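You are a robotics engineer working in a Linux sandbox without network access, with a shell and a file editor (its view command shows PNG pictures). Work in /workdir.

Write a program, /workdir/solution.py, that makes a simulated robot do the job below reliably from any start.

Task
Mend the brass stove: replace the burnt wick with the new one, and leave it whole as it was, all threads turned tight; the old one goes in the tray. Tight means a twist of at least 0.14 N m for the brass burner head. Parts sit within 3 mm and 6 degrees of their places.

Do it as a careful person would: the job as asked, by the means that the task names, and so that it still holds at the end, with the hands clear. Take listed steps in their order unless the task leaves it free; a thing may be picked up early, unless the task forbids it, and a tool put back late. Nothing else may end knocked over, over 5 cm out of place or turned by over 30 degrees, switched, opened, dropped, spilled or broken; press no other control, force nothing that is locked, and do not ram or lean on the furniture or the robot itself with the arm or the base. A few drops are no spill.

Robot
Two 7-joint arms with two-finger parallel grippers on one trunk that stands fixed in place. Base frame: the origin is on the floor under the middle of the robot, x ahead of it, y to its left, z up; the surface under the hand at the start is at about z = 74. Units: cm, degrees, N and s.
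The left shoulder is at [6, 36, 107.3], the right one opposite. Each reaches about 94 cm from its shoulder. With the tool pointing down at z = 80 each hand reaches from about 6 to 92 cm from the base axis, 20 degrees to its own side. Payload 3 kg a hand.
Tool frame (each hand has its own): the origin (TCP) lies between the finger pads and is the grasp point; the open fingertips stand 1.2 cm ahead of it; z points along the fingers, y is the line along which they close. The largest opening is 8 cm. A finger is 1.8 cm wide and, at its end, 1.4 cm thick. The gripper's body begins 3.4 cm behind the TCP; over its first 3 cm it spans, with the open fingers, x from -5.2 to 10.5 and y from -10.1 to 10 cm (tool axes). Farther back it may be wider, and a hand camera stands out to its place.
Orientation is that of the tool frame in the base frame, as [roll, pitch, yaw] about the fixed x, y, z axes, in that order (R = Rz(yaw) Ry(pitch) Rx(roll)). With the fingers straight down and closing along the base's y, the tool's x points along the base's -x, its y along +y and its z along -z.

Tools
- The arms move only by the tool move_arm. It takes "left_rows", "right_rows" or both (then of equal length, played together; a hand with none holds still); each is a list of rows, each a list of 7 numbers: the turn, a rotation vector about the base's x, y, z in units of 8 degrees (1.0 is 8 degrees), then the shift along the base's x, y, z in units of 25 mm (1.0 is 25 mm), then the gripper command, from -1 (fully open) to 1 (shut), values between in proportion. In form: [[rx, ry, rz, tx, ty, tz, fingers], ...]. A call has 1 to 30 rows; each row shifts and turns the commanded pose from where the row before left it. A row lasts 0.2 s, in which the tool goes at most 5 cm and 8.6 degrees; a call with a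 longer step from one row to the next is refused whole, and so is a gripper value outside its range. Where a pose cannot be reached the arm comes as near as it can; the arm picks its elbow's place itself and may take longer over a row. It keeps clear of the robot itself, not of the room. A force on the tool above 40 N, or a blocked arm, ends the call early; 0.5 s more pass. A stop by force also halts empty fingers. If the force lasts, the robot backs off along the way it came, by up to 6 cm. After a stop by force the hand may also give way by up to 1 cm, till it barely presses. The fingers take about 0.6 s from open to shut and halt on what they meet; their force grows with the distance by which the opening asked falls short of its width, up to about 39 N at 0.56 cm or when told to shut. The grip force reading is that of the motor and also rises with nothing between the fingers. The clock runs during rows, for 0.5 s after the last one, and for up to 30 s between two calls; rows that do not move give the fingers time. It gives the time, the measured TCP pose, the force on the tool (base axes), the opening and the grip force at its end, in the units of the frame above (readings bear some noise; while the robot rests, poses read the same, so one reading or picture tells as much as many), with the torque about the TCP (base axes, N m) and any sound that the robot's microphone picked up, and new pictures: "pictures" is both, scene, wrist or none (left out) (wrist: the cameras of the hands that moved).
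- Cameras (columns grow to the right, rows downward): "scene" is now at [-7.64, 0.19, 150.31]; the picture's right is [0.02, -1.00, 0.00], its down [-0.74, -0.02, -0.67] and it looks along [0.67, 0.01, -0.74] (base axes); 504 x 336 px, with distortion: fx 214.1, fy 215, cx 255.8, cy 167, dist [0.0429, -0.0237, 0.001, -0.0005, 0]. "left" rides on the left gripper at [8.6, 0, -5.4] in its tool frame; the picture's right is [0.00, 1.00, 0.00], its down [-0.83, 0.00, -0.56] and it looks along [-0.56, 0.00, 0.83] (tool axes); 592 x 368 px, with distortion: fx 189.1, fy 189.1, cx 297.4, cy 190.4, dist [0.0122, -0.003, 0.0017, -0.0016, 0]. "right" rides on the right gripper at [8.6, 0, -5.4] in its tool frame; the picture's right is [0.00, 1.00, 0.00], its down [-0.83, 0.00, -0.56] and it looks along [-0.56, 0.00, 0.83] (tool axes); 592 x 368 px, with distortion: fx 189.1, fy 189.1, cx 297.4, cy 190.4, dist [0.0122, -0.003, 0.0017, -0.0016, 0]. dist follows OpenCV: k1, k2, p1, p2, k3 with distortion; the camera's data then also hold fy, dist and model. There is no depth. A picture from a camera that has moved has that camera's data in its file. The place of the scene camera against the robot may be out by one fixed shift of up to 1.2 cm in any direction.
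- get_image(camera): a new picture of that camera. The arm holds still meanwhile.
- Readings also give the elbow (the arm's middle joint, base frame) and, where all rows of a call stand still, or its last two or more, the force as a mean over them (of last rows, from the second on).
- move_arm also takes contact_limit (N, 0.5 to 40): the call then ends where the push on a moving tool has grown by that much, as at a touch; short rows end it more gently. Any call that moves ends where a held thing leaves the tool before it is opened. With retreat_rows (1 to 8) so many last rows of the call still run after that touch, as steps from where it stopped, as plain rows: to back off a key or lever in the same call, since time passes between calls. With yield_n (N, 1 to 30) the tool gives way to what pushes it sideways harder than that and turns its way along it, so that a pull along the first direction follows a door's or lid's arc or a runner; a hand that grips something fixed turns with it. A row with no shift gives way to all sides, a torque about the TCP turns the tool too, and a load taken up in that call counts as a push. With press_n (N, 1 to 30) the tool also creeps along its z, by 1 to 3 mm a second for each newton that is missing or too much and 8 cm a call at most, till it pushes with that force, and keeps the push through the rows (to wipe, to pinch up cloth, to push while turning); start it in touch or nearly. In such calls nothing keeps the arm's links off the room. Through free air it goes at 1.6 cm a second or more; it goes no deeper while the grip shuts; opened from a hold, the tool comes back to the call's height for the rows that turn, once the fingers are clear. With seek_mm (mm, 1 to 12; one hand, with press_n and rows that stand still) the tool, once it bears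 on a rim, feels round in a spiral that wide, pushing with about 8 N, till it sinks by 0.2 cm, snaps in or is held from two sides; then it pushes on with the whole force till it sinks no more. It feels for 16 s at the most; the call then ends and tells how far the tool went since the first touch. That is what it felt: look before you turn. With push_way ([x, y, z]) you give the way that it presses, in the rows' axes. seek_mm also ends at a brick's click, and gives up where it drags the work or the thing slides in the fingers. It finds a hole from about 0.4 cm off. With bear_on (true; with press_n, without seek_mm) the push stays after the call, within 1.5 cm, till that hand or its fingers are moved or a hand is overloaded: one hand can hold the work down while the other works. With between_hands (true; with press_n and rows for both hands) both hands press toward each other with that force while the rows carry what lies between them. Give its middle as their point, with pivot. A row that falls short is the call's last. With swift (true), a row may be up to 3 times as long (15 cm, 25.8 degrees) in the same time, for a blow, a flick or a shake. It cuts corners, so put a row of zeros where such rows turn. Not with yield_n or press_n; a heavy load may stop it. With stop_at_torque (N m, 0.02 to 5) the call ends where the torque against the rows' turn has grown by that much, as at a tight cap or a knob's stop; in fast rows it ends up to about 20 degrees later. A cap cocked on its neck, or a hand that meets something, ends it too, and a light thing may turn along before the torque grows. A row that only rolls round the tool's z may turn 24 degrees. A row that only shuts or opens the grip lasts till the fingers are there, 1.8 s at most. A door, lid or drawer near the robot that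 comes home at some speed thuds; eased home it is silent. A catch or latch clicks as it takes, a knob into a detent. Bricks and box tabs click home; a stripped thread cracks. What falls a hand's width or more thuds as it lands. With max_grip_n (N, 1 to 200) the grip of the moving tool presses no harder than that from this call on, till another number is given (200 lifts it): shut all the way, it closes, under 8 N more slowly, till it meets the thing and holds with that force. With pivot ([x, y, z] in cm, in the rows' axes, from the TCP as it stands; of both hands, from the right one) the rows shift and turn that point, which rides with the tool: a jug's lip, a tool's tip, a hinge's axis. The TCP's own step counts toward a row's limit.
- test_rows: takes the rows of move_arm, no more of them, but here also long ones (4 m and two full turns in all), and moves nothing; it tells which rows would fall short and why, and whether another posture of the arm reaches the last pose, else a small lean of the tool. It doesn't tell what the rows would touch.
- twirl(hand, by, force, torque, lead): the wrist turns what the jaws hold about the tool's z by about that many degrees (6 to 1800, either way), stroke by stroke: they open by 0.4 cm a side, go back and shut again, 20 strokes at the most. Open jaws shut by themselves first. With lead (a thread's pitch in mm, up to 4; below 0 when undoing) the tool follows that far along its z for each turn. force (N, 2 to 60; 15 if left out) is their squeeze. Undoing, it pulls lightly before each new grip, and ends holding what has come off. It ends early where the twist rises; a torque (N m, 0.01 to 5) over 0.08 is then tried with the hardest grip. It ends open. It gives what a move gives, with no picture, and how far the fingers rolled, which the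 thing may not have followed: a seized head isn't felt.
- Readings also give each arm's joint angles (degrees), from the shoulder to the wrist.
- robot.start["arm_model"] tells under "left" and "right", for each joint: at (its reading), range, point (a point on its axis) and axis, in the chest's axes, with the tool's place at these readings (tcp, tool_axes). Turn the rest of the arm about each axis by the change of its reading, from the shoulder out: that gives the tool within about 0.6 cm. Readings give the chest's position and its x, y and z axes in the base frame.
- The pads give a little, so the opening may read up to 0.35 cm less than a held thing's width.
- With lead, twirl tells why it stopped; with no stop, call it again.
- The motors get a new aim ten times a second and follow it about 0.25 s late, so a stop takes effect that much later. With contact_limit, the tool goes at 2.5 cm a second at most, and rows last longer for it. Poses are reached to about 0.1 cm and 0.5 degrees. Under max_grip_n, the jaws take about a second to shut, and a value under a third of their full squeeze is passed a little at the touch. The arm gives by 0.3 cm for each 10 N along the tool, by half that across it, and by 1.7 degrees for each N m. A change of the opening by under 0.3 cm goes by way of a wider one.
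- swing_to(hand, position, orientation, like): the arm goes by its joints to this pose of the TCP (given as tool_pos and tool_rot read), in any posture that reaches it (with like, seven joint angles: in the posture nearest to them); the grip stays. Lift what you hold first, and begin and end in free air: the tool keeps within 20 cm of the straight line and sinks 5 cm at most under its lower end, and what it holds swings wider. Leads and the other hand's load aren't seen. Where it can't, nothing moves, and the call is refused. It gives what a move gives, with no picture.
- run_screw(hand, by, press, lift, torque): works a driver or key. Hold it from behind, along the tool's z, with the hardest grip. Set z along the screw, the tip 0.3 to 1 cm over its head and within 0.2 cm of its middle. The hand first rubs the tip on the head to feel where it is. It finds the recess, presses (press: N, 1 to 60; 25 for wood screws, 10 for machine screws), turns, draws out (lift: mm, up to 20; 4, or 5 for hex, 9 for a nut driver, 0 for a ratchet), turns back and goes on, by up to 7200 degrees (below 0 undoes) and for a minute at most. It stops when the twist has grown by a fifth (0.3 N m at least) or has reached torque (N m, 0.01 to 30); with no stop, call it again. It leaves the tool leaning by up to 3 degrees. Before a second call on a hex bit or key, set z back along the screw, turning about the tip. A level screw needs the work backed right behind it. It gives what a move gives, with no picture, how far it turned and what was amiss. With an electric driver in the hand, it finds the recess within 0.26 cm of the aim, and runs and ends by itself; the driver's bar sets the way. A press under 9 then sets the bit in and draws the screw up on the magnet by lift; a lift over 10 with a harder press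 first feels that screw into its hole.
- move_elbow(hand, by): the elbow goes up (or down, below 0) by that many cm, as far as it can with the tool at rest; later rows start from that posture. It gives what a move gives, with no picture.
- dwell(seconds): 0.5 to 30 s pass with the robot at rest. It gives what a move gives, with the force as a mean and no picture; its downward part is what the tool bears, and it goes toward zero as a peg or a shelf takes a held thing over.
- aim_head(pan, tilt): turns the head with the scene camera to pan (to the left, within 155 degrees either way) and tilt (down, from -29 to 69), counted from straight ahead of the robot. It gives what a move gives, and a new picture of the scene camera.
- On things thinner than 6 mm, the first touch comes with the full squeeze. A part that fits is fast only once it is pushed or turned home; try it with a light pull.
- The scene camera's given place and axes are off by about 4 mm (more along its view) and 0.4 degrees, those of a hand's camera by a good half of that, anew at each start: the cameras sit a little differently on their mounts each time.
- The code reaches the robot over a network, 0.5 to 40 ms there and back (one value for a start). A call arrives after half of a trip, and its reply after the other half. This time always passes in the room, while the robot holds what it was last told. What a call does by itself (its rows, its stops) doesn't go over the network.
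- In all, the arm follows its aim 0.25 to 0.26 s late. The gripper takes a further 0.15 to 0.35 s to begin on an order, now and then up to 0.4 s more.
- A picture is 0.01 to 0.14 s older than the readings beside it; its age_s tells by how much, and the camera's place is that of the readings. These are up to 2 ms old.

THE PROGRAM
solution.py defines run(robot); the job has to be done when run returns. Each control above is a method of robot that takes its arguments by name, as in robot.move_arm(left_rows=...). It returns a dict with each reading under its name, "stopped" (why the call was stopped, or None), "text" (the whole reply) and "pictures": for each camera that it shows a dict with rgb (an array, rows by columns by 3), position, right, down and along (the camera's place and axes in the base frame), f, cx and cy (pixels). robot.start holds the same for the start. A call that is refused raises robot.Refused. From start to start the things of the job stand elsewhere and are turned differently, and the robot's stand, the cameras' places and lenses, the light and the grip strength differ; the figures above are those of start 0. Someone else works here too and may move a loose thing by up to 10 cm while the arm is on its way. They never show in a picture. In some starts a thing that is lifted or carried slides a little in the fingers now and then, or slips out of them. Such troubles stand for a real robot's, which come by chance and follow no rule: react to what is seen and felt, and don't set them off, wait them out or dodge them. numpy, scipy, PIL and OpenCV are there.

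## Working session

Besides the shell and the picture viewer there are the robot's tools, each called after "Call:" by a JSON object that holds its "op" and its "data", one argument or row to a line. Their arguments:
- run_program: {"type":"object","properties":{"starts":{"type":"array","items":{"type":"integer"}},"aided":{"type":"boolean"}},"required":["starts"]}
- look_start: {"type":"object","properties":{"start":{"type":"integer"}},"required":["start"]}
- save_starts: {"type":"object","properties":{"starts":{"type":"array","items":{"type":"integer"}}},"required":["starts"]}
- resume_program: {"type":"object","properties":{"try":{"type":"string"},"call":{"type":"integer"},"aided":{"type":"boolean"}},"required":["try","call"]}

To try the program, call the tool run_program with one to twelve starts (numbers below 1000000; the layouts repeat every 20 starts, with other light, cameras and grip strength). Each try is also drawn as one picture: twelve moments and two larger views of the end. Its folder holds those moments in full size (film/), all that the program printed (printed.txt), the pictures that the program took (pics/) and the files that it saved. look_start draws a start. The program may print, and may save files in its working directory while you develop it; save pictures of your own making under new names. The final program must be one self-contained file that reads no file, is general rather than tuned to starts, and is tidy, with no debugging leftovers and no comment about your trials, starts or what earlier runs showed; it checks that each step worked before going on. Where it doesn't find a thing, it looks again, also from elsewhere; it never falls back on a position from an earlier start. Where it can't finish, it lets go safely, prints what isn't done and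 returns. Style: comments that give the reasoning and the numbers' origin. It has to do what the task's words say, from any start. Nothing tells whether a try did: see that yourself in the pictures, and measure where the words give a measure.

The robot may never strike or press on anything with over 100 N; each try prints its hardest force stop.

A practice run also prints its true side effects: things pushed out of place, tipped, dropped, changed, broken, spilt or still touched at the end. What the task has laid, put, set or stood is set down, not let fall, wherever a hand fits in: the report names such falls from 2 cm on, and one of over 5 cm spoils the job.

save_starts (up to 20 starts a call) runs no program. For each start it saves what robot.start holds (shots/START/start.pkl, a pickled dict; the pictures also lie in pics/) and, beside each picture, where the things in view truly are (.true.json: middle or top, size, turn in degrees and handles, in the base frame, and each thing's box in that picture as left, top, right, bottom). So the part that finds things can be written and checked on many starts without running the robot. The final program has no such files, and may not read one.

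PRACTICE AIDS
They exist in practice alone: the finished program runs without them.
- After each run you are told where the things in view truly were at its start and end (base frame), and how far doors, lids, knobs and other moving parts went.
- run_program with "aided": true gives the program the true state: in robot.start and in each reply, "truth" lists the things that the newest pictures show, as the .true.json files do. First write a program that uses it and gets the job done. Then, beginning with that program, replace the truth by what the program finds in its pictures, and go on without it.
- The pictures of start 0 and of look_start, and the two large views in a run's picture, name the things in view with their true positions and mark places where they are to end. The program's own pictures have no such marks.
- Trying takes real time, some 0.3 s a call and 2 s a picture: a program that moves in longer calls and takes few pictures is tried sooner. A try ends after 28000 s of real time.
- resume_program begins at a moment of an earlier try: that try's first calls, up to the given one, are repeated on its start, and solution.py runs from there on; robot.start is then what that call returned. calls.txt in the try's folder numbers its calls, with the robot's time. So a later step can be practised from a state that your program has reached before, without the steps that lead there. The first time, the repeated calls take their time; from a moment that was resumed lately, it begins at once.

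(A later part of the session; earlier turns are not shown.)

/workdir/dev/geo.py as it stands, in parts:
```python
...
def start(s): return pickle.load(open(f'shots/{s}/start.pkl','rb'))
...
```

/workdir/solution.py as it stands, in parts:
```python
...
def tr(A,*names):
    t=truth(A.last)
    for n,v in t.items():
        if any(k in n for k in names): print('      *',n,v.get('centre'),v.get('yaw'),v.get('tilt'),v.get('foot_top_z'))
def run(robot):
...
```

View /workdir/view/a.png

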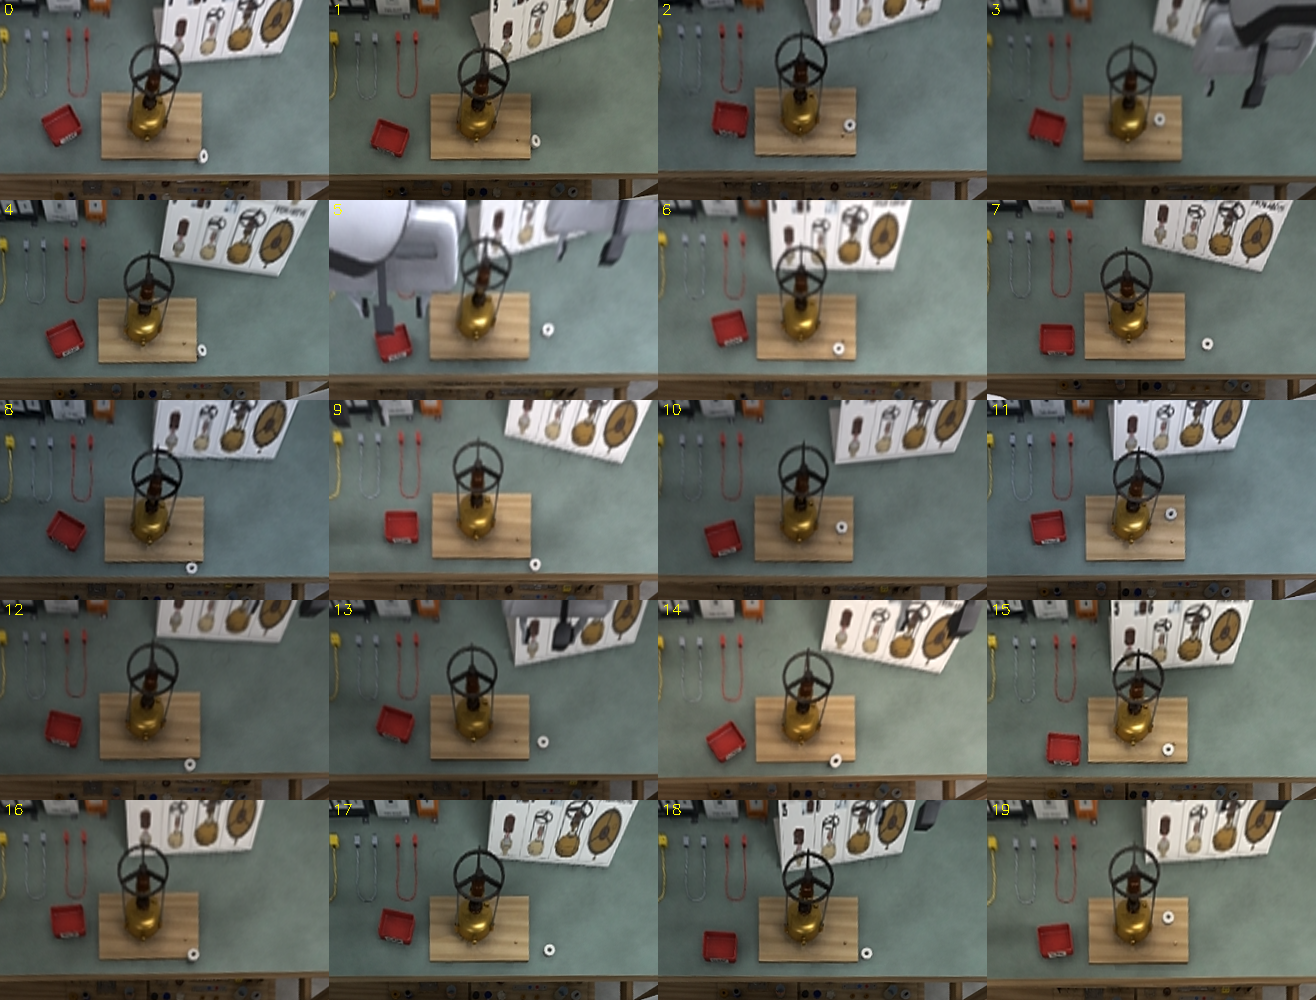

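```bash
cd /workdir; cat > dev/lib2.py <<'E'
import numpy as np, cv2, pickle
from scipy.spatial.transform import Rotation as Rot
np.set_printoptions(precision=2, suppress=True, linewidth=200)
DOWN=Rot.from_euler('y',180,degrees=True)
def attitude(yaw,tilt=(0,0)):
    return Rot.from_euler('z',yaw,degrees=True)*Rot.from_rotvec([tilt[0],tilt[1],0],degrees=True)*DOWN
class Hand:
    def __init__(s,robot,side,g=-1.):
        s.robot=robot; s.side=side; s.last=robot.start; s.g=g; s.yaw=0.; s.sync(); s.seen={}
    def read(s,k): return s.last[s.side+'_'+k]
    pos=property(lambda s:np.array(s.read('tool_pos'),float))
    rot=property(lambda s:Rot.from_euler('xyz',s.read('tool_rot'),degrees=True))
    force=property(lambda s:np.array(s.read('wrist_force')))
    torque=property(lambda s:np.array(s.read('torque')))
    opening=property(lambda s:s.read('opening'))
    def sync(s):
        s.aim=s.pos
        q=(s.rot*DOWN.inv()).as_quat(); y=np.degrees(2*np.arctan2(q[2],q[3]))
        s.yaw+= (y-s.yaw+180)%360-180
        s.tilt=(Rot.from_euler('z',-s.yaw,degrees=True)*s.rot*DOWN.inv()).as_rotvec(degrees=True)[:2]
    def show(s,tag=''):
        l=s.last
        extra=[x[:140] for x in l['text'].split('\n') if not x.startswith(('left_','right_','right joints','left joints','stopped','time','chest','head pan'))]
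        print('%-9s t%.0f'%(tag,l['time']),s.pos,s.read('tool_rot'),'F',s.force,'T',s.torque,'op',s.opening,s.read('finger_force'),(l['stopped'] or '')[:110],extra or '')
    def send(s,rows,**kw):
        s.last=s.robot.move_arm(**{s.side+'_rows':[[float(v) for v in r] for r in rows]},**kw)
        if s.last['stopped'] and 'as much as was asked' not in s.last['stopped']: s.show('!!STOP')
        if 'out of reach' in s.last['text']: s.show('!!REACH')
        return s.last
    def go(s,pos=None,yaw=None,tilt=None,gap=None,step=3.,turn=8.,still=0,**kw):
        if gap is not None: s.g=float(np.clip(1-gap/4,-1,1))
        pos=s.aim if pos is None else np.array(pos,float); yaw=s.yaw if yaw is None else yaw; tilt=s.tilt if tilt is None else np.array(tilt,float)
        n=int(max(1,np.ceil(np.linalg.norm(pos-s.aim)/step),np.ceil((abs(yaw-s.yaw)+np.linalg.norm(tilt-s.tilt))/turn)))
        A=[attitude(s.yaw+(yaw-s.yaw)*i/n,s.tilt+(tilt-s.tilt)*i/n) for i in range(n+1)]
        rows=[[*((b*a.inv()).as_rotvec(degrees=True)/8),*((pos-s.aim)/n/2.5),s.g] for a,b in zip(A,A[1:])]+[[0]*6+[s.g]]*still
        y0=s.yaw
        for i in range(0,len(rows),30):
            s.send(rows[i:i+30],**kw)
            if s.last['stopped'] or 'out of reach' in s.last['text']:
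                s.yaw=(y0+yaw)/2
                t=s.tilt; s.sync()
                if s.last['stopped'] and 'as much as was asked' in s.last['stopped']:
                    s.aim[:2]=pos[:2]; s.tilt=t
                    if yaw==y0: s.yaw=yaw
                return False
        s.aim,s.yaw,s.tilt=pos,yaw,tilt
        if 'press_n' in kw: s.aim[2]=s.pos[2]
        return True
    def up(s,z,**kw): return s.go([*s.aim[:2],z],**kw)
    def grip(s,gap,**kw): return s.go(gap=gap,**kw)
    def look(s,*names):
        r=s.robot.get_image(camera=s.side)
        for t in r.get('truth',[]):
            s.seen[t['name']]=t
            if any(k in t['name'] for k in names):
                print('      *',t['name'],t.get('centre'),t.get('yaw'),t.get('tilt'),'in hand',s.rot.inv().apply(np.array(t['centre'])-s.pos))
        return r['pictures'][s.side]
    def where(s,key):
        return next(t for n,t in s.seen.items() if key in n and 'centre' in t)
E
cat > mk.sh <<'E'
#!/bin/bash
cat dev/lib2.py dev/$1.py > solution.py
E
cat > dev/a1.py <<'E'
class Fail(Exception): pass
def rz(a,v): return Rot.from_euler('z',a,degrees=True).apply(v)
def axis(H):
    t=H.where('tank'); a=t['yaw']+90
    return (np.array(t['centre'])+rz(a,[0.83,0,0]))[:2],a
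def pick(H,key,z,gap,yaw=0,off=(0,0,0),force=200,lift=97,over=None):
    for k in range(3):
        c=np.array(H.where(key)['centre'])+off
        H.go([*c[:2],over or max(z+7,93)],yaw,(0,0),gap=gap); H.look(key)
        c2=np.array(H.where(key)['centre'])+off
        if np.linalg.norm(c2-c)<0.5: break
        print('!!MOVED',key,c,c2)
    H.go([*c2[:2],z+2.5]); H.up(z,contact_limit=5); H.show('at '+key[:6])
    H.grip(0,max_grip_n=force); H.show('grip'); H.look(key)
    H.up(z+2.5,step=0.6); H.up(lift); H.show('lifted'); H.look(key)
    if H.opening<0.2: raise Fail(key)
def put(H,key,xy,z,gap,yaw=0,off=(0,0,0),above=2.,back=97):
    H.go([*(np.array(xy)+off[:2]),H.aim[2]],yaw); H.look(key)
    if H.opening<0.2: raise Fail(key)
    H.up(z+above); H.look(key,'tank')
    if H.opening<0.2: raise Fail(key)
    c=np.array(H.where(key)['centre'])
    H.go(H.aim+[*(xy-c[:2]),0])
    H.up(z-0.3,step=0.25,contact_limit=3); H.show('put '+key[:5]); print('      dz %.2f'%(H.pos[2]-z))
    if gap:
        H.grip(gap); H.up(H.aim[2]+2,step=1); H.up(back); H.look(key,'tank')
def job(robot):
    R=Hand(robot,'right'); L=Hand(robot,'left')
    for t in robot.start['truth']: R.seen[t['name']]=t
    L.seen=R.seen
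    L.go([45,45,115],0,(0,0))
    R.go([45,-45,115],0,(0,0))
    robot.aim_head(pan=0,tilt=50)
    S=np.array(R.where('burner')['centre'][:2])
    R.go([*(S+[0,-20]),108]); R.look('new wick')
    for yaw in (0,90,170,90,0):
        R.go([*S,97],yaw,turn=20 if yaw else 8)
        if yaw!=90 or R.last['time']<1e9: R.look()
    P=dict(rest=S+[0,-48],outer=S+[8,-30],inner=S+[1,-31],head=S+[-6,-31])
    W=np.array(R.where('new wick')['centre'][:2])
    if W[1]-S[1]<-22: P.update(outer=S+[6,-17],inner=S+[0,-17],head=S+[-5.9,-14.1]); zs=75.2
    else: zs=74.
    pick(R,'rest',91.2,1.8,off=(2.15,0,0),lift=105)
    put(R,'rest',P['rest'],87.6,2,off=np.array([2.15,0,0]))
    pick(R,'outer',88.5,5.2,force=20); put(R,'outer',P['outer'],zs+2.1,5.2)
    pick(R,'inner',88.4,3.6,force=20); put(R,'inner',P['inner'],zs+2.0,3.6)
    # unscrew
    S=np.array(R.where('burner')['centre'][:2])
    R.go([*S,94],0,gap=5.6); R.look('burner','tank'); S=np.array(R.where('burner')['centre'][:2])
    R.go([*S,89],-30); R.up(86.5,contact_limit=5); R.grip(0,max_grip_n=200); R.show('head')
    R.go(still=3,press_n=18); R.go(yaw=10,turn=4,press_n=18); R.show('broke')
    for k in range(9):
        R.go(yaw=150,turn=22,press_n=8); R.show('undo'); z=R.aim[2]
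        if k==8: break
        R.grip(5.6); R.go([*S,86.5],-30,turn=8 if k==0 else 8); R.grip(0)
        if k%2: R.look('burner','tank')
    R.look('burner','tank')
    R.go([*S,R.aim[2]+1.5],step=0.25,contact_limit=3); R.show('pull'); R.look('burner','tank')
    R.up(95); R.go(yaw=0); R.look('burner','tank')
    zh=R.pos[2]-R.where('burner')['foot_top_z'][0]
    put(R,'burner',P['head'],zs+zh,5.6,yaw=90 if zs>75 else 0)
    # old wick
    S=np.array(R.where('burnt')['centre'][:2]); T=np.array(R.where('tray')['centre'][:2])
    R.go([*S,92],0); R.look('burnt','tank')
    H=R
    if np.linalg.norm(T-[6,-36])>np.linalg.norm(S-[6,36]):
        H=L; R.go([50,-45,110])
    H.go([*S,98],0)
    pick(H,'burnt',83.8,5.2,force=15,over=91,lift=92)
    put(H,'burnt',T,74.4+1.8,4.8)
    if H is L: L.go([45,45,115])
    R.go([*S,98],0); R.go([*S,91]); R.look('tank','new wick'); R.up(97)
    w=R.where('new wick'); 
    yaw=90
    if w['tilt']>5:
        yaw=0 if w['centre'][0]<S[0]-11.8 and w['centre'][1]>S[1]-18 else 90
        pick(R,'new wick',76.6,6,yaw=yaw,force=15,lift=85)
        put(R,'new wick',S+[-12,-26],76.6,6,yaw=90,back=90); w=R.where('new wick'); yaw=90
    pick(R,'new wick',w['foot_top_z'][0]+1.8,6,yaw=yaw,force=15,lift=93)
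    S,a=axis(R)
    put(R,'new wick',S,83.8,5.2,above=3.6)
    # head
    zs_=R.where('burner')['foot_top_z'][0]
    pick(R,'burner',zs_+2.1,5.6,yaw=90 if zs>75 else 0,lift=95)
    S=np.array(R.where('new wick')['centre'][:2])
    put(R,'burner',S,86.7,0,yaw=150,above=1.5)
    for k in range(12):
        ok=R.go(yaw=-30,turn=12,press_n=12,stop_at_torque=0.1); R.show('do up'); R.look('burner','tank')
        if not ok: break
        R.grip(5.6); R.go([*S,86.6],150); R.grip(0)
    for k in range(12):
        R.go(yaw=R.yaw-2,press_n=20,still=1); R.show('tight')
        if R.torque[2]>0.24: break
    R.look('burner','tank')
    R.grip(5.6); R.up(95); R.go(yaw=0); R.look('burner','tank')
    S=np.array(R.where('burner')['centre'][:2])
    pick(R,'inner',zs+2.0,3.6,force=20); put(R,'inner',S,88.4,3.6)
    pick(R,'outer',zs+2.1,5.2,force=20); put(R,'outer',S,88.5,5.2,above=2.6)
    S=np.array(R.where('burner')['centre'][:2]); a=axis(R)[1]
    pick(R,'rest',87.6,1.8,off=(2.15,0,0),lift=105)
    put(R,'rest',S+[0.05,0],91.2,2,yaw=a,off=np.array([2.15,0,0]),above=3)
    R.look('rest','cap','wick','burner')
    R.up(105)
def run(robot):
    try: job(robot)
    except Fail as e: print('FAIL',e)
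E
./mk.sh a1
```

```text
(no output)
```

Call:
{"op": "run_program", "data": {
  "starts": [0],
  "aided": true
}}

```text
start 0: the program ran to its end; ended at 441 s after 314 calls; force stops 0; side effects: none; picture: runs/007_start0/film.png
truly, at the start (base frame, cm): new wick middle [48.9, -31.3, 75.5], turned 170.0 degrees; drilled outer cap middle [60.5, -12.0, 87.9], turned -90.0 degrees; three legged pot rest middle [60.6, -12.0, 84.6], turned -90.0 degrees; brass burner head middle [60.5, -12.0, 86.2], turned -90.0 degrees; burnt wick middle [60.5, -12.0, 82.6], turned -90.0 degrees; scrap tray top [59.0, 16.2, 74.4], turned -61.0 degrees; tray middle [59.0, 16.2, 75.3], turned -61.0 degrees; red lead middle [78.4, 11.0, 74.3]; grey lead middle [78.4, 25.0, 74.2]
truly, at the end (base frame, cm): new wick middle [60.8, -11.9, 82.6], turned 77.0 degrees; drilled outer cap middle [60.9, -11.8, 87.9], turned -90.0 degrees; three legged pot rest middle [60.9, -11.8, 84.6], turned -92.0 degrees; brass burner head middle [60.8, -11.8, 86.2], turned 75.0 degrees; burnt wick middle [59.0, 16.2, 75.0], turned -89.0 degrees; scrap tray top [59.0, 16.2, 74.4], turned -61.0 degrees; brass stove tank middle [60.1, -11.8, 80.1], turned -92.0 degrees; brass stove project board middle [59.6, -14.0, 75.0], turned -90.0 degrees; red lead middle [78.4, 11.0, 74.3]; tray middle [59.0, 16.2, 75.3], turned -61.0 degrees; brass stove leaflet middle [92.4, -36.5, 87.3], turned -84.0 degrees
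d [0.08 0.05 0.7 ]
lifted    t407 [ 68.59 -42.09  97.  ] [180.0, -0.2, -179.8] F [ 0.5  0.2 -0.9] T [-0.03  0.03 -0.01] op 3.71 18.3  
      * drilled outer cap [68.5, -42.1, 96.4] -90.0 0 in hand [ 0.09 -0.01  0.6 ]
      * drilled outer cap [61.0, -11.8, 96.4] -90.0 0 in hand [ 0.02 -0.03  0.69]
      * drilled outer cap [60.8, -11.8, 90.6] -90.0 0 in hand [ 0.1  -0.01  0.61]
      * brass stove tank [60.1, -11.8, 80.1] -92.0 0 in hand [ 0.78 -0.01 11.11]
put outer t414 [ 60.91 -11.78  88.52] [180.0, -0.1, -179.9] F [0.  0.1 0.9] T [ 0.02 -0.02 -0.01] op 3.71 18.5 stopped in row 12 (right hand): the force on the tool changed by as much as was asked; the commanded pose now  
      dz 0.02
      * drilled outer cap [60.9, -11.8, 87.9] -90.0 0 in hand [-0.06  0.02  9.11]
      * brass stove tank [60.1, -11.8, 80.1] -92.0 0 in hand [ 0.73  0.02 16.91]
      * three legged pot rest [60.4, -60.2, 81.0] -91.0 0 in hand [ 2.25  0.11 13.66]
at rest   t424 [ 62.57 -60.21  87.61] [179.9, 0.1, -179.8] F [ 0.3 -0.1  0.4] T [ 0.03 -0.01  0.03] op 1.8 0.0  
grip      t425 [ 62.57 -60.21  87.61] [180.0, 0.1, -179.9] F [0.4 0.1 0.4] T [-0.03  0.   -0.06] op 0.48 39.1  
      * three legged pot rest [60.4, -60.2, 81.0] -90.0 0 in hand [2.18 0.01 6.61]
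lifted    t428 [ 62.64 -60.25 105.07] [179.9, -0.3, -179.8] F [ 0.3 -0.5 -2.4] T [ 0.03 -0.01 -0.04] op 0.48 39.2  
      * three legged pot rest [60.5, -60.2, 98.5] -90.0 0 in hand [2.11 0.05 6.58]
      * three legged pot rest [61.1, -11.7, 98.5] -92.0 0 in hand [2.09 0.02 6.56]
      * three legged pot rest [61.0, -11.7, 87.7] -92.0 0 in hand [2.11 0.05 6.57]
      * brass stove tank [60.1, -11.8, 80.1] -92.0 0 in hand [ 3.01 -0.09 14.16]
put rest  t437 [ 63.03 -11.89  91.2 ] [-180.0, 0.0, 178.0] F [ 0.9 -0.2 -1.6] T [ 0.05 -0.05  0.02] op 0.48 39.0 stopped in row 14 (right hand): the force on the tool changed by as much as was asked; the commanded pose now  
      dz 0.00
      * three legged pot rest [60.9, -11.8, 84.6] -92.0 0 in hand [ 2.07  0.04 12.42]
      * brass stove tank [60.1, -11.8, 80.1] -92.0 0 in hand [ 2.87  0.01 16.92]
      * new wick [60.8, -11.9, 82.6] 77.0 0 in hand [ 2.17 -0.07 14.42]
      * drilled outer cap [60.9, -11.8, 87.9] -90.0 0 in hand [2.07 0.04 9.12]
      * three legged pot rest [60.9, -11.8, 84.6] -92.0 0 in hand [ 2.07  0.04 12.42]
      * brass burner head [60.8, -11.8, 86.2] 75.0 0 in hand [ 2.17  0.03 10.82]
      * burnt wick [59.0, 16.2, 75.0] -89.0 0 in hand [ 4.95 27.95 22.02]
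```

```bash
cd /workdir; cut -c1-210 runs/007_start0/printed.txt | sed -n '22,200p' | sed 's/three legged //; s/brass //; s/stopped in row/row/; s/(right hand): the force on the tool changed.*/touch/'
```

```text
put outer t54 [ 68.51 -42.05  77.31] [-180.0, 0.0, -179.9] F [-0.2 -0.2  0.6] T [0.   0.01 0.03] op 3.63 17.1 row 6 touch
      dz 1.21
      * drilled outer cap [68.5, -42.0, 75.4] -90.0 0 in hand [-0.01  0.09 21.5 ]
      * stove tank [59.7, -12.0, 80.1] -90.0 0 in hand [ 8.74 30.11 16.8 ]
      * small inner cap [60.5, -12.0, 87.5] -90.0 0 in hand [-0.03 -0.04  7.79]
at inner  t63 [ 60.43 -11.99  88.32] [-179.9, -0.2, -179.9] F [ 0.  -0.4 -0.4] T [-0.01  0.02  0.01] op 3.58 0.1  
grip      t64 [ 60.43 -11.99  88.31] [-179.9, -0.2, -179.9] F [-0.8  0.1  0. ] T [0.   0.03 0.01] op 2.21 18.7  
      * small inner cap [60.5, -12.0, 87.5] -90.0 0 in hand [-0.07 -0.01  0.81]
lifted    t67 [ 60.49 -12.04  96.92] [-180.0, -0.1, -179.9] F [0.  0.3 0.4] T [ 0.01 -0.03 -0.01] op 2.21 19.0  
      * small inner cap [60.6, -12.0, 96.1] -90.0 0 in hand [-0.11  0.04  0.82]
      * small inner cap [61.6, -43.1, 96.2] -90.0 0 in hand [-0.04 -0.01  0.79]
      * small inner cap [61.6, -43.0, 77.2] -90.0 0 in hand [-0.1   0.02  0.76]
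      * stove tank [59.7, -12.0, 80.1] -90.0 0 in hand [ 1.75 31.02 -2.14]
put inner t75 [ 61.38 -42.99  75.9 ] [-180.0, 0.0, -179.9] F [-0.3 -0.5 -0.2] T [-0.01 -0.01  0.01] op 2.21 18.5 row 10 touch
      dz -0.10
      * small inner cap [61.4, -43.0, 75.1] -90.0 0 in hand [-0.17 -0.   21.79]
      * stove tank [59.7, -12.0, 80.1] -90.0 0 in hand [ 1.49 30.99 16.74]
      * burner head [60.5, -12.0, 86.2] -90.0 0 in hand [0.03 0.14 7.79]
      * stove tank [59.7, -12.0, 80.1] -90.0 0 in hand [ 0.83  0.16 13.89]
head      t86 [ 60.52 -12.04  86.56] [180.0, 0.1, 150.1] F [0.7 0.  0.2] T [ 0.04  0.01 -0.02] op 4.33 39.0  
broke     t90 [ 60.58 -11.99  86.55] [179.9, 0.3, -170.0] F [-4.7 -1.  20.3] T [-0.08  0.01  0.02] op 4.33 38.8  
undo      t92 [ 60.52 -11.98  86.6 ] [-180.0, 0.1, -30.0] F [-1.3  1.6  9.2] T [-0.06  0.15 -0.07] op 4.33 39.1  
undo      t103 [ 60.54 -12.07  86.18] [180.0, 0.0, -30.2] F [-2.9 -2.3  9.4] T [-0.04  0.05 -0.04] op 4.32 38.4  
      * burner head [60.5, -12.0, 86.3] -90.0 0 in hand [-0.02  0.03 -0.24]
      * stove tank [59.7, -12.1, 80.1] -90.0 0 in hand [ 0.63 -0.46  5.96]
undo      t115 [ 60.6  -12.06  86.1 ] [180.0, 0.0, -30.2] F [0.4 0.  7. ] T [-0.02  0.15 -0.02] op 4.32 39.1  
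undo      t126 [ 60.52 -12.04  86.26] [-179.9, 0.1, -30.4] F [-2.  -0.5  8.2] T [ 0.02  0.08 -0.03] op 4.32 39.4  
      * burner head [60.5, -12.0, 86.5] -89.0 0 in hand [ 0.02  0.04 -0.43]
      * stove tank [59.8, -12.1, 80.1] -89.0 0 in hand [ 0.56 -0.42  5.97]
undo      t137 [ 60.53 -12.05  86.13] [179.8, 0.0, -30.2] F [-2.4 -2.5  8.6] T [0.01 0.07 0.05] op 4.29 38.7  
undo      t148 [ 60.56 -12.03  86.27] [179.9, -0.1, -30.5] F [-1.4 -0.4  8.7] T [0.02 0.08 0.04] op 4.31 38.7  
      * burner head [60.5, -12.1, 86.6] -88.0 0 in hand [ 0.01  0.01 -0.51]
      * stove tank [59.8, -12.1, 80.1] -89.0 0 in hand [ 0.61 -0.37  5.99]
undo      t159 [ 60.56 -12.02  86.11] [179.9, -0.1, -30.6] F [-2.1 -1.  10.4] T [-0.01  0.17  0.02] op 4.27 39.1  
undo      t171 [ 60.56 -12.    86.1 ] [-179.8, -0.2, -30.6] F [0.6 0.4 9.8] T [ 0.01  0.14 -0.01] op 4.27 39.3  
      * burner head [60.5, -12.0, 86.6] -88.0 0 in hand [ 0.04  0.01 -0.51]
      * stove tank [59.8, -12.1, 80.1] -89.0 0 in hand [ 0.59 -0.45  5.99]
undo      t182 [ 60.57 -12.    86.09] [-179.9, -0.1, -30.8] F [ 0.3 -0.7  7.9] T [-0.01  0.14 -0.01] op 4.3 39.3  
      * burner head [60.5, -12.0, 86.6] 92.0 0 in hand [-0.06  0.03 -0.51]
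      * stove tank [59.8, -12.1, 80.1] -89.0 0 in hand [-0.62  0.49  5.99]
pull      t183 [ 60.55 -12.02  86.09] [-179.9, -0.1, -30.8] F [-0.2 -0.1 -0.2] T [0.   0.03 0.03] op 4.3 39.3 row 2 touch
      * burner head [60.5, -12.0, 86.6] 92.0 0 in hand [-0.05  0.01 -0.51]
      * stove tank [59.8, -12.1, 80.1] -89.0 0 in hand [-0.61  0.46  5.99]
      * burner head [60.5, -12.1, 95.5] -57.0 0 in hand [-0.03 -0.02 -0.52]
      * stove tank [59.8, -12.1, 80.1] -89.0 0 in hand [ 0.67 -0.05 14.88]
      * burner head [54.4, -43.2, 95.5] -57.0 0 in hand [ 0.01 -0.04 -0.45]
      * burner head [54.5, -43.1, 77.8] -57.0 0 in hand [-0.   -0.06 -0.48]
      * stove tank [59.8, -12.1, 80.1] -89.0 0 in hand [-4.93 31.01 -2.72]
put burne t197 [ 54.44 -42.98  75.31] [179.9, 0.1, 179.3] F [-1.1  1.2  0.4] T [0.01 0.   0.01] op 4.3 38.9 row 10 touch
      dz 0.03
      * burner head [54.5, -43.0, 75.8] -57.0 0 in hand [ 0.05 -0.1  21.2 ]
      * stove tank [59.8, -12.1, 80.1] -89.0 0 in hand [-4.88 30.87 16.96]
      * burnt wick [60.5, -12.1, 82.6] -89.0 0 in hand [0.04 0.07 9.39]
      * stove tank [59.8, -12.1, 80.1] -89.0 0 in hand [ 0.74  0.06 11.89]
      * burnt wick [60.5, -12.1, 82.6] -89.0 0 in hand [0.07 0.03 8.42]
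at burnt  t215 [ 60.57 -12.08  83.83] [179.9, -0.1, 180.0] F [-0.2  0.7 -0.3] T [0.02 0.01 0.  ] op 5.21 0.2  
grip      t217 [ 60.57 -12.08  83.82] [179.9, -0.1, 180.0] F [0.4 0.3 0.2] T [0.   0.04 0.  ] op 3.7 14.6  
      * burnt wick [60.5, -12.1, 82.6] -89.0 0 in hand [ 0.07 -0.02  1.22]
lifted    t220 [ 60.57 -12.18  92.06] [179.8, -0.2, 180.0] F [ 0.8 -0.8 -0.6] T [-0.03  0.   -0.03] op 3.7 14.6  
      * burnt wick [60.5, -12.2, 90.8] -89.0 0 in hand [ 0.07 -0.02  1.26]
      * burnt wick [59.1, 16.2, 90.9] -89.0 0 in hand [0.02 0.02 1.18]
      * burnt wick [59.0, 16.2, 77.0] -89.0 0 in hand [0.06 0.03 1.17]
      * stove tank [59.8, -12.1, 80.1] -89.0 0 in hand [ -0.74 -28.27  -1.98]
put burnt t227 [59.09 16.15 76.23] [179.9, -0.1, 180.0] F [ 0.5  0.2 -0.1] T [0.03 0.03 0.02] op 3.7 15.2 row 10 (left hand): the force on the tool changed by as much as was asked; the commanded pose
      dz 0.03
      * burnt wick [59.0, 16.2, 75.0] -89.0 0 in hand [ 0.05  0.04 22.  ]
      * stove tank [59.8, -12.1, 80.1] -89.0 0 in hand [ -0.74 -28.25  16.85]
      * new wick [48.9, -31.2, 75.5] 170.0 34 in hand [ 11.32 -19.16  15.35]
      * stove tank [59.8, -12.1, 80.1] -89.0 0 in hand [ 0.65  0.08 10.8 ]
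      * new wick [48.9, -31.2, 75.5] 170.0 34 in hand [-0.05 -0.04 17.47]
at new wi t246 [ 48.81 -31.36  76.49] [-180.0, 0.0, -90.6] F [ 0.  -0.3 -0.2] T [0.03 0.01 0.  ] op 5.97 0.0  
grip      t248 [ 48.82 -31.36  76.5 ] [-180.0, 0.0, -90.6] F [ 0.7 -0.1 -0.5] T [ 0.    0.02 -0.02] op 3.78 15.0  
      * new wick [48.8, -31.2, 75.4] 170.0 33 in hand [-0.16  0.02  1.1 ]
lifted    t250 [ 48.75 -31.33  85.03] [-180.0, 0.0, -90.6] F [ 0.4 -0.5  0.4] T [ 0.02  0.05 -0.02] op 3.78 14.3  
      * new wick [48.8, -31.2, 83.9] 170.0 33 in hand [-0.13 -0.05  1.13]
      * new wick [48.4, -38.1, 83.9] 170.0 33 in hand [-0.06 -0.01  1.1 ]
      * new wick [48.4, -38.1, 77.6] 170.0 33 in hand [-0.09  0.02  1.02]
      * stove tank [59.8, -12.1, 80.1] -89.0 0 in hand [-26.21 -11.11  -1.46]
put new w t256 [ 48.46 -38.21  76.49] [-180.0, 0.0, -90.6] F [-0.1  0.3  0.1] T [0.02 0.02 0.02] op 3.78 14.5 row 10 touch
      dz -0.11
      * new wick [48.8, -37.6, 74.6] 173.0 0 in hand [-0.63 -0.36 15.42]
      * stove tank [59.8, -12.1, 80.1] -89.0 0 in hand [-26.27 -11.05   9.92]
      * new wick [48.8, -37.6, 74.6] 173.0 0 in hand [-0.12 -0.19 18.36]
at new wi t263 [ 48.72 -37.75  75.88] [180.0, 0.0, -90.6] F [-0.2 -0.7 -0.8] T [0.04 0.   0.02] op 6.01 0.0  
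grip      t266 [ 48.72 -37.75  75.89] [180.0, 0.0, -90.6] F [0.  0.3 0.3] T [-0.01  0.    0.02] op 3.68 14.3  
      * new wick [48.7, -37.6, 74.7] 172.0 1 in hand [-0.15  0.02  1.19]
lifted    t269 [ 48.54 -37.73  93.01] [179.9, 0.0, -90.6] F [ 0.3 -0.2  0.1] T [0.   0.03 0.01] op 3.68 14.0  
      * new wick [48.6, -37.6, 91.8] 172.0 1 in hand [-0.13 -0.06  1.21]
      * new wick [60.7, -12.2, 91.8] 82.0 0 in hand [-0.1  -0.    1.22]
      * new wick [60.7, -12.3, 86.3] 82.0 0 in hand [-0.15 -0.03  1.23]
      * stove tank [59.8, -12.1, 80.1] -89.0 0 in hand [0.78 0.14 7.43]
put new w t276 [ 60.53 -11.96  86.03] [179.8, 0.1, 179.1] F [-0.1 -0.1 -0.5] T [0.   0.01 0.02] op 3.68 13.9 row 7 touch
      dz 2.23
      * new wick [60.5, -12.0, 82.6] 79.0 0 in hand [ 0.1  -0.05 14.41]
      * stove tank [59.8, -12.1, 80.1] -89.0 0 in hand [ 0.8  -0.17 16.91]
      * burner head [54.5, -43.0, 75.8] -57.0 0 in hand [ 0.04 -0.02 17.21]
at burner t284 [ 54.53 -42.99  76.09] [179.8, 0.1, 179.1] F [0.  0.5 0.4] T [ 0.02 -0.03  0.01] op 5.61 0.0  
grip      t286 [ 54.53 -42.99  76.08] [179.8, 0.1, 179.1] F [-0.1 -1.6 -0.2] T [-0.04  0.04 -0.07] op 4.29 39.4  
      * burner head [54.5, -43.0, 75.8] -57.0 0 in hand [ 0.03 -0.01  0.28]
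lifted    t289 [ 54.41 -43.11  94.91] [179.7, 0.1, 179.1] F [ 0.4  0.2 -2.5] T [ 0.01  0.02 -0.02] op 4.29 39.1  
      * burner head [54.4, -43.1, 94.6] -57.0 0 in hand [0.01 0.01 0.31]
      * burner head [60.6, -12.1, 94.7] 92.0 0 in hand [0.08 0.04 0.23]
      * burner head [60.7, -12.1, 88.0] 93.0 0 in hand [ 0.1  -0.03  0.24]
      * stove tank [59.8, -12.1, 80.1] -89.0 0 in hand [-0.66  0.43  8.14]
put burne t297 [ 60.32 -12.05  86.89] [179.8, 0.2, -30.7] F [-0.7  0.1 -5.5] T [-0.02  0.05  0.01] op 4.29 39.0 row 7 touch
      dz 0.19
do up     t301 [ 60.52 -12.08  86.81] [180.0, 0.3, 149.0] F [-1.1 -4.  10.2] T [-0.12 -0.05  0.04] op 4.29 38.8  
      * burner head [60.4, -12.0, 86.5] -87.0 0 in hand [0.15 0.01 0.31]
      * stove tank [59.7, -12.1, 80.1] -89.0 0 in hand [ 0.73 -0.44  6.71]
do up     t313 [ 60.54 -11.89  85.86] [179.9, 0.4, 149.4] F [-4.3  0.6 10.2] T [-0.05  0.08 -0.04] op 4.27 38.9  
      * burner head [60.6, -11.9, 86.5] 93.0 0 in hand [-0.06  0.02 -0.64]
      * stove tank [59.8, -11.9, 80.1] -90.0 0 in hand [ 0.67 -0.4   5.75]
do up     t324 [ 60.63 -11.99  85.97] [179.4, 0.2, 149.3] F [-2.8 -3.  11.3] T [ 0.25  0.02 -0.02] op 4.25 39.0  
      * burner head [60.6, -12.0, 86.4] -87.0 0 in hand [ 0.02 -0.02 -0.43]
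      * stove tank [59.8, -12.0, 80.1] -90.0 0 in hand [ 0.73 -0.49  5.86]
do up     t336 [ 60.67 -12.01  85.94] [180.0, 0.2, 149.5] F [-2.7 -2.  11.2] T [-0.08  0.16 -0.04] op 4.29 38.6  
      * burner head [60.6, -12.0, 86.3] 93.0 0 in hand [ 0.06 -0.03 -0.36]
      * stove tank [59.8, -12.0, 80.1] -90.0 0 in hand [ 0.78 -0.43  5.84]
do up     t348 [ 60.7  -12.06  85.9 ] [180.0, 0.3, 149.5] F [-2.1 -4.6 13.1] T [-0.07  0.16  0.04] op 4.27 39.7  
      * burner head [60.6, -12.0, 86.3] -88.0 0 in hand [ 0.11  0.   -0.4 ]
      * stove tank [59.8, -12.0, 80.1] -90.0 0 in hand [ 0.84 -0.41  5.8 ]
!!STOP    t360 [ 60.67 -11.99  85.81] [-179.9, 0.4, 150.9] F [ 0.7 -0.1  0.1] T [-0.04 -0.03 -0.08] op 4.27 38.9 row 15 (right hand): the torque grew by the amount asked; the commanded pose is now th
do up     t360 [ 60.67 -11.99  85.81] [-179.9, 0.4, 150.9] F [ 0.7 -0.1  0.1] T [-0.04 -0.03 -0.08] op 4.27 38.9 row 15 (right hand): the torque grew by the amount asked; the commanded pose is now th
      * burner head [60.7, -12.0, 86.2] 94.0 0 in hand [-0.03  0.01 -0.39]
      * stove tank [59.9, -12.0, 80.1] -90.0 0 in hand [ 0.71 -0.37  5.71]
tight     t361 [ 60.69 -11.98  85.81] [-179.9, 0.5, 149.3] F [-6.6 -4.  19.1] T [-0.09  0.17  0.09] op 4.27 38.8  
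tight     t362 [ 60.72 -11.95  85.8 ] [-179.9, 0.6, 147.3] F [-7.4 -4.5 20.4] T [-0.12  0.18  0.14] op 4.27 39.2  
tight     t363 [ 60.78 -11.91  85.84] [-179.9, 0.7, 145.4] F [-6.5 -2.7 19.7] T [-0.13  0.18  0.13] op 4.27 38.9  
tight     t364 [ 60.78 -11.91  85.84] [-179.9, 0.6, 143.7] F [-4.1 -1.7 19.8] T [-0.08  0.01  0.14] op 4.27 39.4  
tight     t364 [ 60.8  -11.9   85.84] [-179.9, 0.7, 141.4] F [-4.4 -2.1 18.8] T [-0.17  0.03  0.22] op 4.27 39.0  
tight     t365 [ 60.8  -11.9   85.84] [-179.8, 0.7, 139.5] F [-4.8 -1.6 19. ] T [-0.1   0.03  0.22] op 4.27 39.2  
tight     t366 [ 60.81 -11.89  85.83] [179.9, 0.6, 137.6] F [-3.3 -2.  18.9] T [-0.07  0.13  0.23] op 4.27 39.4  
tight     t367 [ 60.82 -11.88  85.83] [179.9, 0.5, 135.6] F [-4.9 -1.4 19.5] T [-0.12  0.01  0.21] op 4.27 38.3  
tight     t368 [ 60.83 -11.87  85.82] [-180.0, 0.5, 133.6] F [-3.9 -2.  19.8] T [-0.14  0.01  0.19] op 4.27 38.5  
tight     t369 [ 60.83 -11.85  85.79] [179.9, 0.5, 131.4] F [-3.5 -1.  20.5] T [-0.14  0.05  0.35] op 4.27 38.6  
      * burner head [60.8, -11.8, 86.2] 74.0 0 in hand [ 0.05  0.01 -0.41]
      * stove tank [60.1, -11.8, 80.1] -92.0 0 in hand [ 0.57 -0.52  5.68]
      * burner head [60.8, -11.8, 86.2] 75.0 0 in hand [-0.05  0.22  7.79]
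      * stove tank [60.1, -11.8, 80.1] -92.0 0 in hand [ 0.68  0.24 13.89]
      * small inner cap [61.4, -43.0, 75.1] -90.0 0 in hand [ 0.12  0.   16.91]
at inner  t380 [ 61.44 -43.11  75.23] [180.0, -0.2, -179.8] F [0.4 0.3 0.6] T [0.02 0.01 0.  ] op 3.57 0.1 row 1 touch
grip      t381 [ 61.45 -43.12  75.23] [-180.0, 0.0, -179.9] F [-0.9  0.1  3.6] T [ 0.02 -0.03  0.03] op 2.21 19.1  
      * small inner cap [61.5, -43.1, 75.1] -90.0 1 in hand [-0.05  0.02  0.13]
lifted    t385 [ 61.37 -43.04  96.97] [-180.0, -0.1, -179.9] F [-0.4 -0.7  0.2] T [ 0.   -0.01  0.01] op 2.21 19.8  
      * small inner cap [61.4, -43.0, 96.8] -90.0 0 in hand [-0.03  0.04  0.17]
      * small inner cap [60.9, -11.7, 96.9] -90.0 0 in hand [0.01 0.02 0.1 ]
      * small inner cap [60.9, -11.8, 90.2] -90.0 0 in hand [-0.01 -0.03  0.14]
      * stove tank [60.1, -11.8, 80.1] -92.0 0 in hand [ 0.77 -0.03 10.24]
put inner t392 [ 60.81 -11.8   88.13] [-180.0, -0.1, -179.9] F [0.  0.2 0.6] T [-0.02 -0.01  0.01] op 2.21 18.8 row 10 touch
      dz -0.27
      * small inner cap [60.8, -11.8, 87.5] -90.0 0 in hand [-0.03  0.03  9.39]
      * stove tank [60.1, -11.8, 80.1] -92.0 0 in hand [ 0.66  0.03 16.79]
      * drilled outer cap [68.5, -42.0, 75.4] -90.0 0 in hand [ 0.13  0.01 17.66]
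at outer  t402 [ 68.58 -42.05  76.1 ] [-180.0, -0.1, -179.9] F [ 0.4 -1.1 -0.6] T [ 0.   -0.03 -0.02] op 5.23 0.0  
grip      t403 [ 68.58 -42.05  76.1 ] [-180.0, -0.1, -179.9] F [ 0.4  0.  -0.9] T [ 0.04  0.01 -0.01] op 3.71 18.9  
      * drilled outer cap [68.5, -42.0, 75.4] -90.0 0 in hand [0.08 0.05 0.7 ]
lifted    t407 [ 68.59 -42.09  97.  ] [180.0, -0.2, -179.8] F [ 0.5  0.2 -0.9] T [-0.03  0.03 -0.01] op 3.71 18.3  
      * drilled outer cap [68.5, -42.1, 96.4] -90.0 0 in hand [ 0.09 -0.01  0.6 ]
      * drilled outer cap [61.0, -11.8, 96.4] -90.0 0 in hand [ 0.02 -0.03  0.69]
      * drilled outer cap [60.8, -11.8, 90.6] -90.0 0 in hand [ 0.1  -0.01  0.61]
      * stove tank [60.1, -11.8, 80.1] -92.0 0 in hand [ 0.78 -0.01 11.11]
put outer t414 [ 60.91 -11.78  88.52] [180.0, -0.1, -179.9] F [0.  0.1 0.9] T [ 0.02 -0.02 -0.01] op 3.71 18.5 row 12 touch
      dz 0.02
      * drilled outer cap [60.9, -11.8, 87.9] -90.0 0 in hand [-0.06  0.02  9.11]
      * stove tank [60.1, -11.8, 80.1] -92.0 0 in hand [ 0.73  0.02 16.91]
      * pot rest [60.4, -60.2, 81.0] -91.0 0 in hand [ 2.25  0.11 13.66]
at rest   t424 [ 62.57 -60.21  87.61] [179.9, 0.1, -179.8] F [ 0.3 -0.1  0.4] T [ 0.03 -0.01  0.03] op 1.8 0.0  
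grip      t425 [ 62.57 -60.21  87.61] [180.0, 0.1, -179.9] F [0.4 0.1 0.4] T [-0.03  0.   -0.06] op 0.48 39.1  
      * pot rest [60.4, -60.2, 81.0] -90.0 0 in hand [2.18 0.01 6.61]
lifted    t428 [ 62.64 -60.25 105.07] [179.9, -0.3, -179.8] F [ 0.3 -0.5 -2.4] T [ 0.03 -0.01 -0.04] op 0.48 39.2  
      * pot rest [60.5, -60.2, 98.5] -90.0 0 in hand [2.11 0.05 6.58]
      * pot rest [61.1, -11.7, 98.5] -92.0 0 in hand [2.09 0.02 6.56]
      * pot rest [61.0, -11.7, 87.7] -92.0 0 in hand [2.11 0.05 6.57]
      * stove tank [60.1, -11.8, 80.1] -92.0 0 in hand [ 3.01 -0.09 14.16]
put rest  t437 [ 63.03 -11.89  91.2 ] [-180.0, 0.0, 178.0] F [ 0.9 -0.2 -1.6] T [ 0.05 -0.05  0.02] op 0.48 39.0 row 14 touch
      dz 0.00
      * pot rest [60.9, -11.8, 84.6] -92.0 0 in hand [ 2.07  0.04 12.42]
      * stove tank [60.1, -11.8, 80.1] -92.0 0 in hand [ 2.87  0.01 16.92]
      * new wick [60.8, -11.9, 82.6] 77.0 0 in hand [ 2.17 -0.07 14.42]
```

```bash
cd /workdir; cut -c1-190 runs/007_start0/printed.txt | sed -n '1,22p' | sed 's/three legged //; s/brass //; s/stopped in row/row/; s/(right hand): the force on the tool changed.*/touch/'; grep -o "the torque grew.*" runs/007_start0/printed.txt | head -1; ls runs/007_start0/pics/*.png | wc -l
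```

```text
      * new wick [48.9, -31.3, 75.5] 170.0 34 in hand [11.48  0.72 32.44]
      * pot rest [60.6, -12.0, 84.6] -90.0 0 in hand [ 2.15 -0.01 13.55]
at rest   t21 [ 62.78 -12.07  91.07] [179.8, -0.3, 180.0] F [-0.4  1.   0.4] T [-0.01  0.02  0.04] op 1.85 0.1  
grip      t22 [ 62.77 -12.06  91.07] [179.8, 0.2, 180.0] F [-0.1  1.3  0. ] T [-0.02  0.   -0.02] op 0.46 38.8  
      * pot rest [60.5, -12.0, 84.6] -90.0 0 in hand [2.29 0.04 6.46]
lifted    t25 [ 62.8  -12.16 104.79] [179.9, -0.2, 180.0] F [ 0.   0.  -2.2] T [-0.03 -0.01  0.02] op 0.46 39.2  
      * pot rest [60.5, -12.1, 98.3] -90.0 1 in hand [2.28 0.05 6.5 ]
      * pot rest [60.3, -60.0, 98.5] -90.0 0 in hand [ 2.23 -0.03  6.41]
      * pot rest [60.4, -60.0, 83.0] -90.0 0 in hand [2.22 0.04 6.51]
put rest  t34 [ 62.68 -60.01  87.49] [-180.0, 0.0, -179.9] F [ 0.4 -0.4 -1.8] T [-0.01 -0.05  0.03] op 0.46 39.3 row 10 touch
      dz -0.11
      * pot rest [60.5, -60.0, 81.0] -90.0 0 in hand [ 2.22 -0.04 16.05]
      * drilled outer cap [60.5, -12.0, 87.9] -90.0 0 in hand [-0.04  0.06  7.54]
at outer  t43 [ 60.42 -12.06  88.45] [-180.0, 0.0, -179.9] F [-0.8 -0.2  0.4] T [ 0.03  0.01 -0.02] op 5.19 0.0  
grip      t44 [ 60.43 -12.05  88.46] [-180.0, 0.0, -179.9] F [ 0.  -0.2 -0.3] T [-0.02 -0.02 -0.01] op 3.71 19.0  
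      * drilled outer cap [60.5, -12.1, 87.9] -90.0 0 in hand [-0.07 -0.05  0.56]
lifted    t47 [ 60.57 -11.96  96.94] [180.0, -0.1, 180.0] F [-0.6 -0.3 -1. ] T [ 0.01  0.01 -0.01] op 3.63 17.3  
      * drilled outer cap [60.6, -12.0, 95.1] -90.0 0 in hand [-0.03 -0.04  1.84]
      * drilled outer cap [68.6, -41.9, 95.1] -90.0 0 in hand [-0.08  0.05  1.84]
      * drilled outer cap [68.5, -42.0, 76.2] -90.0 0 in hand [0.   0.04 1.84]
      * stove tank [59.7, -12.0, 80.1] -90.0 0 in hand [ 8.74 30.06 -2.08]
put outer t54 [ 68.51 -42.05  77.31] [-180.0, 0.0, -179.9] F [-0.2 -0.2  0.6] T [0.   0.01 0.03] op 3.63 17.1 row 6 touch
the torque grew by the amount asked; the commanded pose is now the measured on 
91
```

```bash
cd /workdir; cat > dev/a2.py <<'E'
class Fail(Exception): pass
def rz(a,v): return Rot.from_euler('z',a,degrees=True).apply(v)
def axis(H):
    t=H.where('tank'); a=t['yaw']+90
    return (np.array(t['centre'])+rz(a,[0.83,0,0]))[:2],a
def inhand(H,key):
    t=H.where(key); return H.rot.inv().apply(np.array(t['centre'])-H.pos),t['tilt'],t['yaw']
def check(H,key,ref,tag):
    H.look(); h=inhand(H,key)
    if np.linalg.norm(h[0]-ref[0])>0.25 or abs(h[1]-ref[1])>2:
        print('!!SLIDE',key,tag,'t',H.last['time'],ref,'->',h,'op',H.opening,'at',H.pos)
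    if H.opening<0.2:
        H.robot.dwell(seconds=2); H.robot.get_image(camera='scene'); H.look(key)
        raise Fail(key)
    return h
def pick(H,key,z,gap,yaw=0,off=(0,0,0),force=200,lift=97,over=None):
    for k in range(3):
        c=np.array(H.where(key)['centre'])+off
        H.go([*c[:2],over or max(z+7,93)],yaw,(0,0),gap=gap); H.look()
        c2=np.array(H.where(key)['centre'])+off
        if np.linalg.norm(c2-c)<0.5: break
        print('!!MOVED',key,c,c2,H.last['time'])
    H.go([*c2[:2],z+2.5]); H.up(z,contact_limit=5)
    H.grip(0,max_grip_n=force); H.look(); h=inhand(H,key); print('grip',key,h,H.opening,H.read('finger_force'),H.last['time'])
    H.up(z+2.5,step=0.6); h=check(H,key,h,'first')
    H.up(lift); return check(H,key,h,'lifted')
def put(H,key,h,xy,foot,gap,yaw=0,off=(0,0,0),above=2.,back=97):
    H.go([*(np.array(xy)+off[:2]),H.aim[2]],yaw); h=check(H,key,h,'carried')
    z=foot+H.pos[2]-H.where(key)['foot_top_z'][0]
    H.up(z+above); h=check(H,key,h,'lowered')
    c=np.array(H.where(key)['centre'])
    H.go(H.aim+[*(xy-c[:2]),0])
    H.up(z-0.3,step=0.25,contact_limit=3); print('put',key,'dz %.2f'%(H.pos[2]-z))
    H.grip(gap); H.up(H.aim[2]+2,step=1); H.up(back); H.look(); t=H.where(key); print('   ',t['centre'],t['tilt'])
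def job(robot):
    R=Hand(robot,'right'); L=Hand(robot,'left')
    for t in robot.start['truth']: R.seen[t['name']]=t
    first=dict(R.seen)
    L.seen=R.seen
    L.go([45,45,115],0,(0,0))
    R.go([45,-45,115],0,(0,0))
    robot.aim_head(pan=0,tilt=50)
    S=np.array(R.where('burner')['centre'][:2])
    R.go([*(S+[0,-20]),108]); R.look()
    for yaw in (0,60,120):
        R.go([*S,97],yaw); R.look()
    R.go(yaw=0)
    for n,t in first.items():
        if 'centre' in t and np.linalg.norm(np.array(t['centre'])-R.seen[n]['centre'])>0.5: print('!!MOVED early',n,t['centre'],R.seen[n]['centre'])
    S=np.array(R.where('burner')['centre'][:2])
    P=dict(rest=S+[0,-48],outer=S+[8,-30],inner=S+[1,-31],head=S+[-6,-31])
    W=np.array(R.where('new wick')['centre'][:2]); zs=74
    if W[1]-S[1]<-22: P.update(outer=S+[6,-17],inner=S+[0,-17],head=S+[-5.9,-14.1]); zs=75.2
    h=pick(R,'rest',91.0,1.8,off=(2.15,0,0),lift=105)
    put(R,'rest',h,P['rest'],74,2,off=np.array([2.15,0,0]))
    h=pick(R,'outer',88.4,5.2,force=200); put(R,'outer',h,P['outer'],zs,5.2)
    h=pick(R,'inner',88.35,3.6,force=200); put(R,'inner',h,P['inner'],zs,3.6)
    w=R.where('new wick')
    h=pick(R,'new wick',max(w['foot_top_z'][0]+1.8,76.6 if w['tilt']>5 else 0),6,yaw=90,force=15,lift=93)
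    put(R,'new wick',h,S+[-12,-26],74,6,yaw=90)
    S=np.array(R.where('burner')['centre'][:2])
    h=pick(R,'inner',zs+1.95,3.6); put(R,'inner',h,S,86.4,3.6)
    h=pick(R,'outer',zs+2.0,5.2); put(R,'outer',h,S,86.4,5.2,above=2.6)
    S=np.array(R.where('burner')['centre'][:2]); a=axis(R)[1]
    h=pick(R,'rest',87.4,1.8,off=(2.15,0,0),lift=105)
    put(R,'rest',h,S+[0.05,0],77.6,2,yaw=a,off=np.array([2.15,0,0]),above=3)
def run(robot):
    try: job(robot)
    except Fail as e: print('FAIL',e)
E
./mk.sh a2
```

```text
(no output)
```

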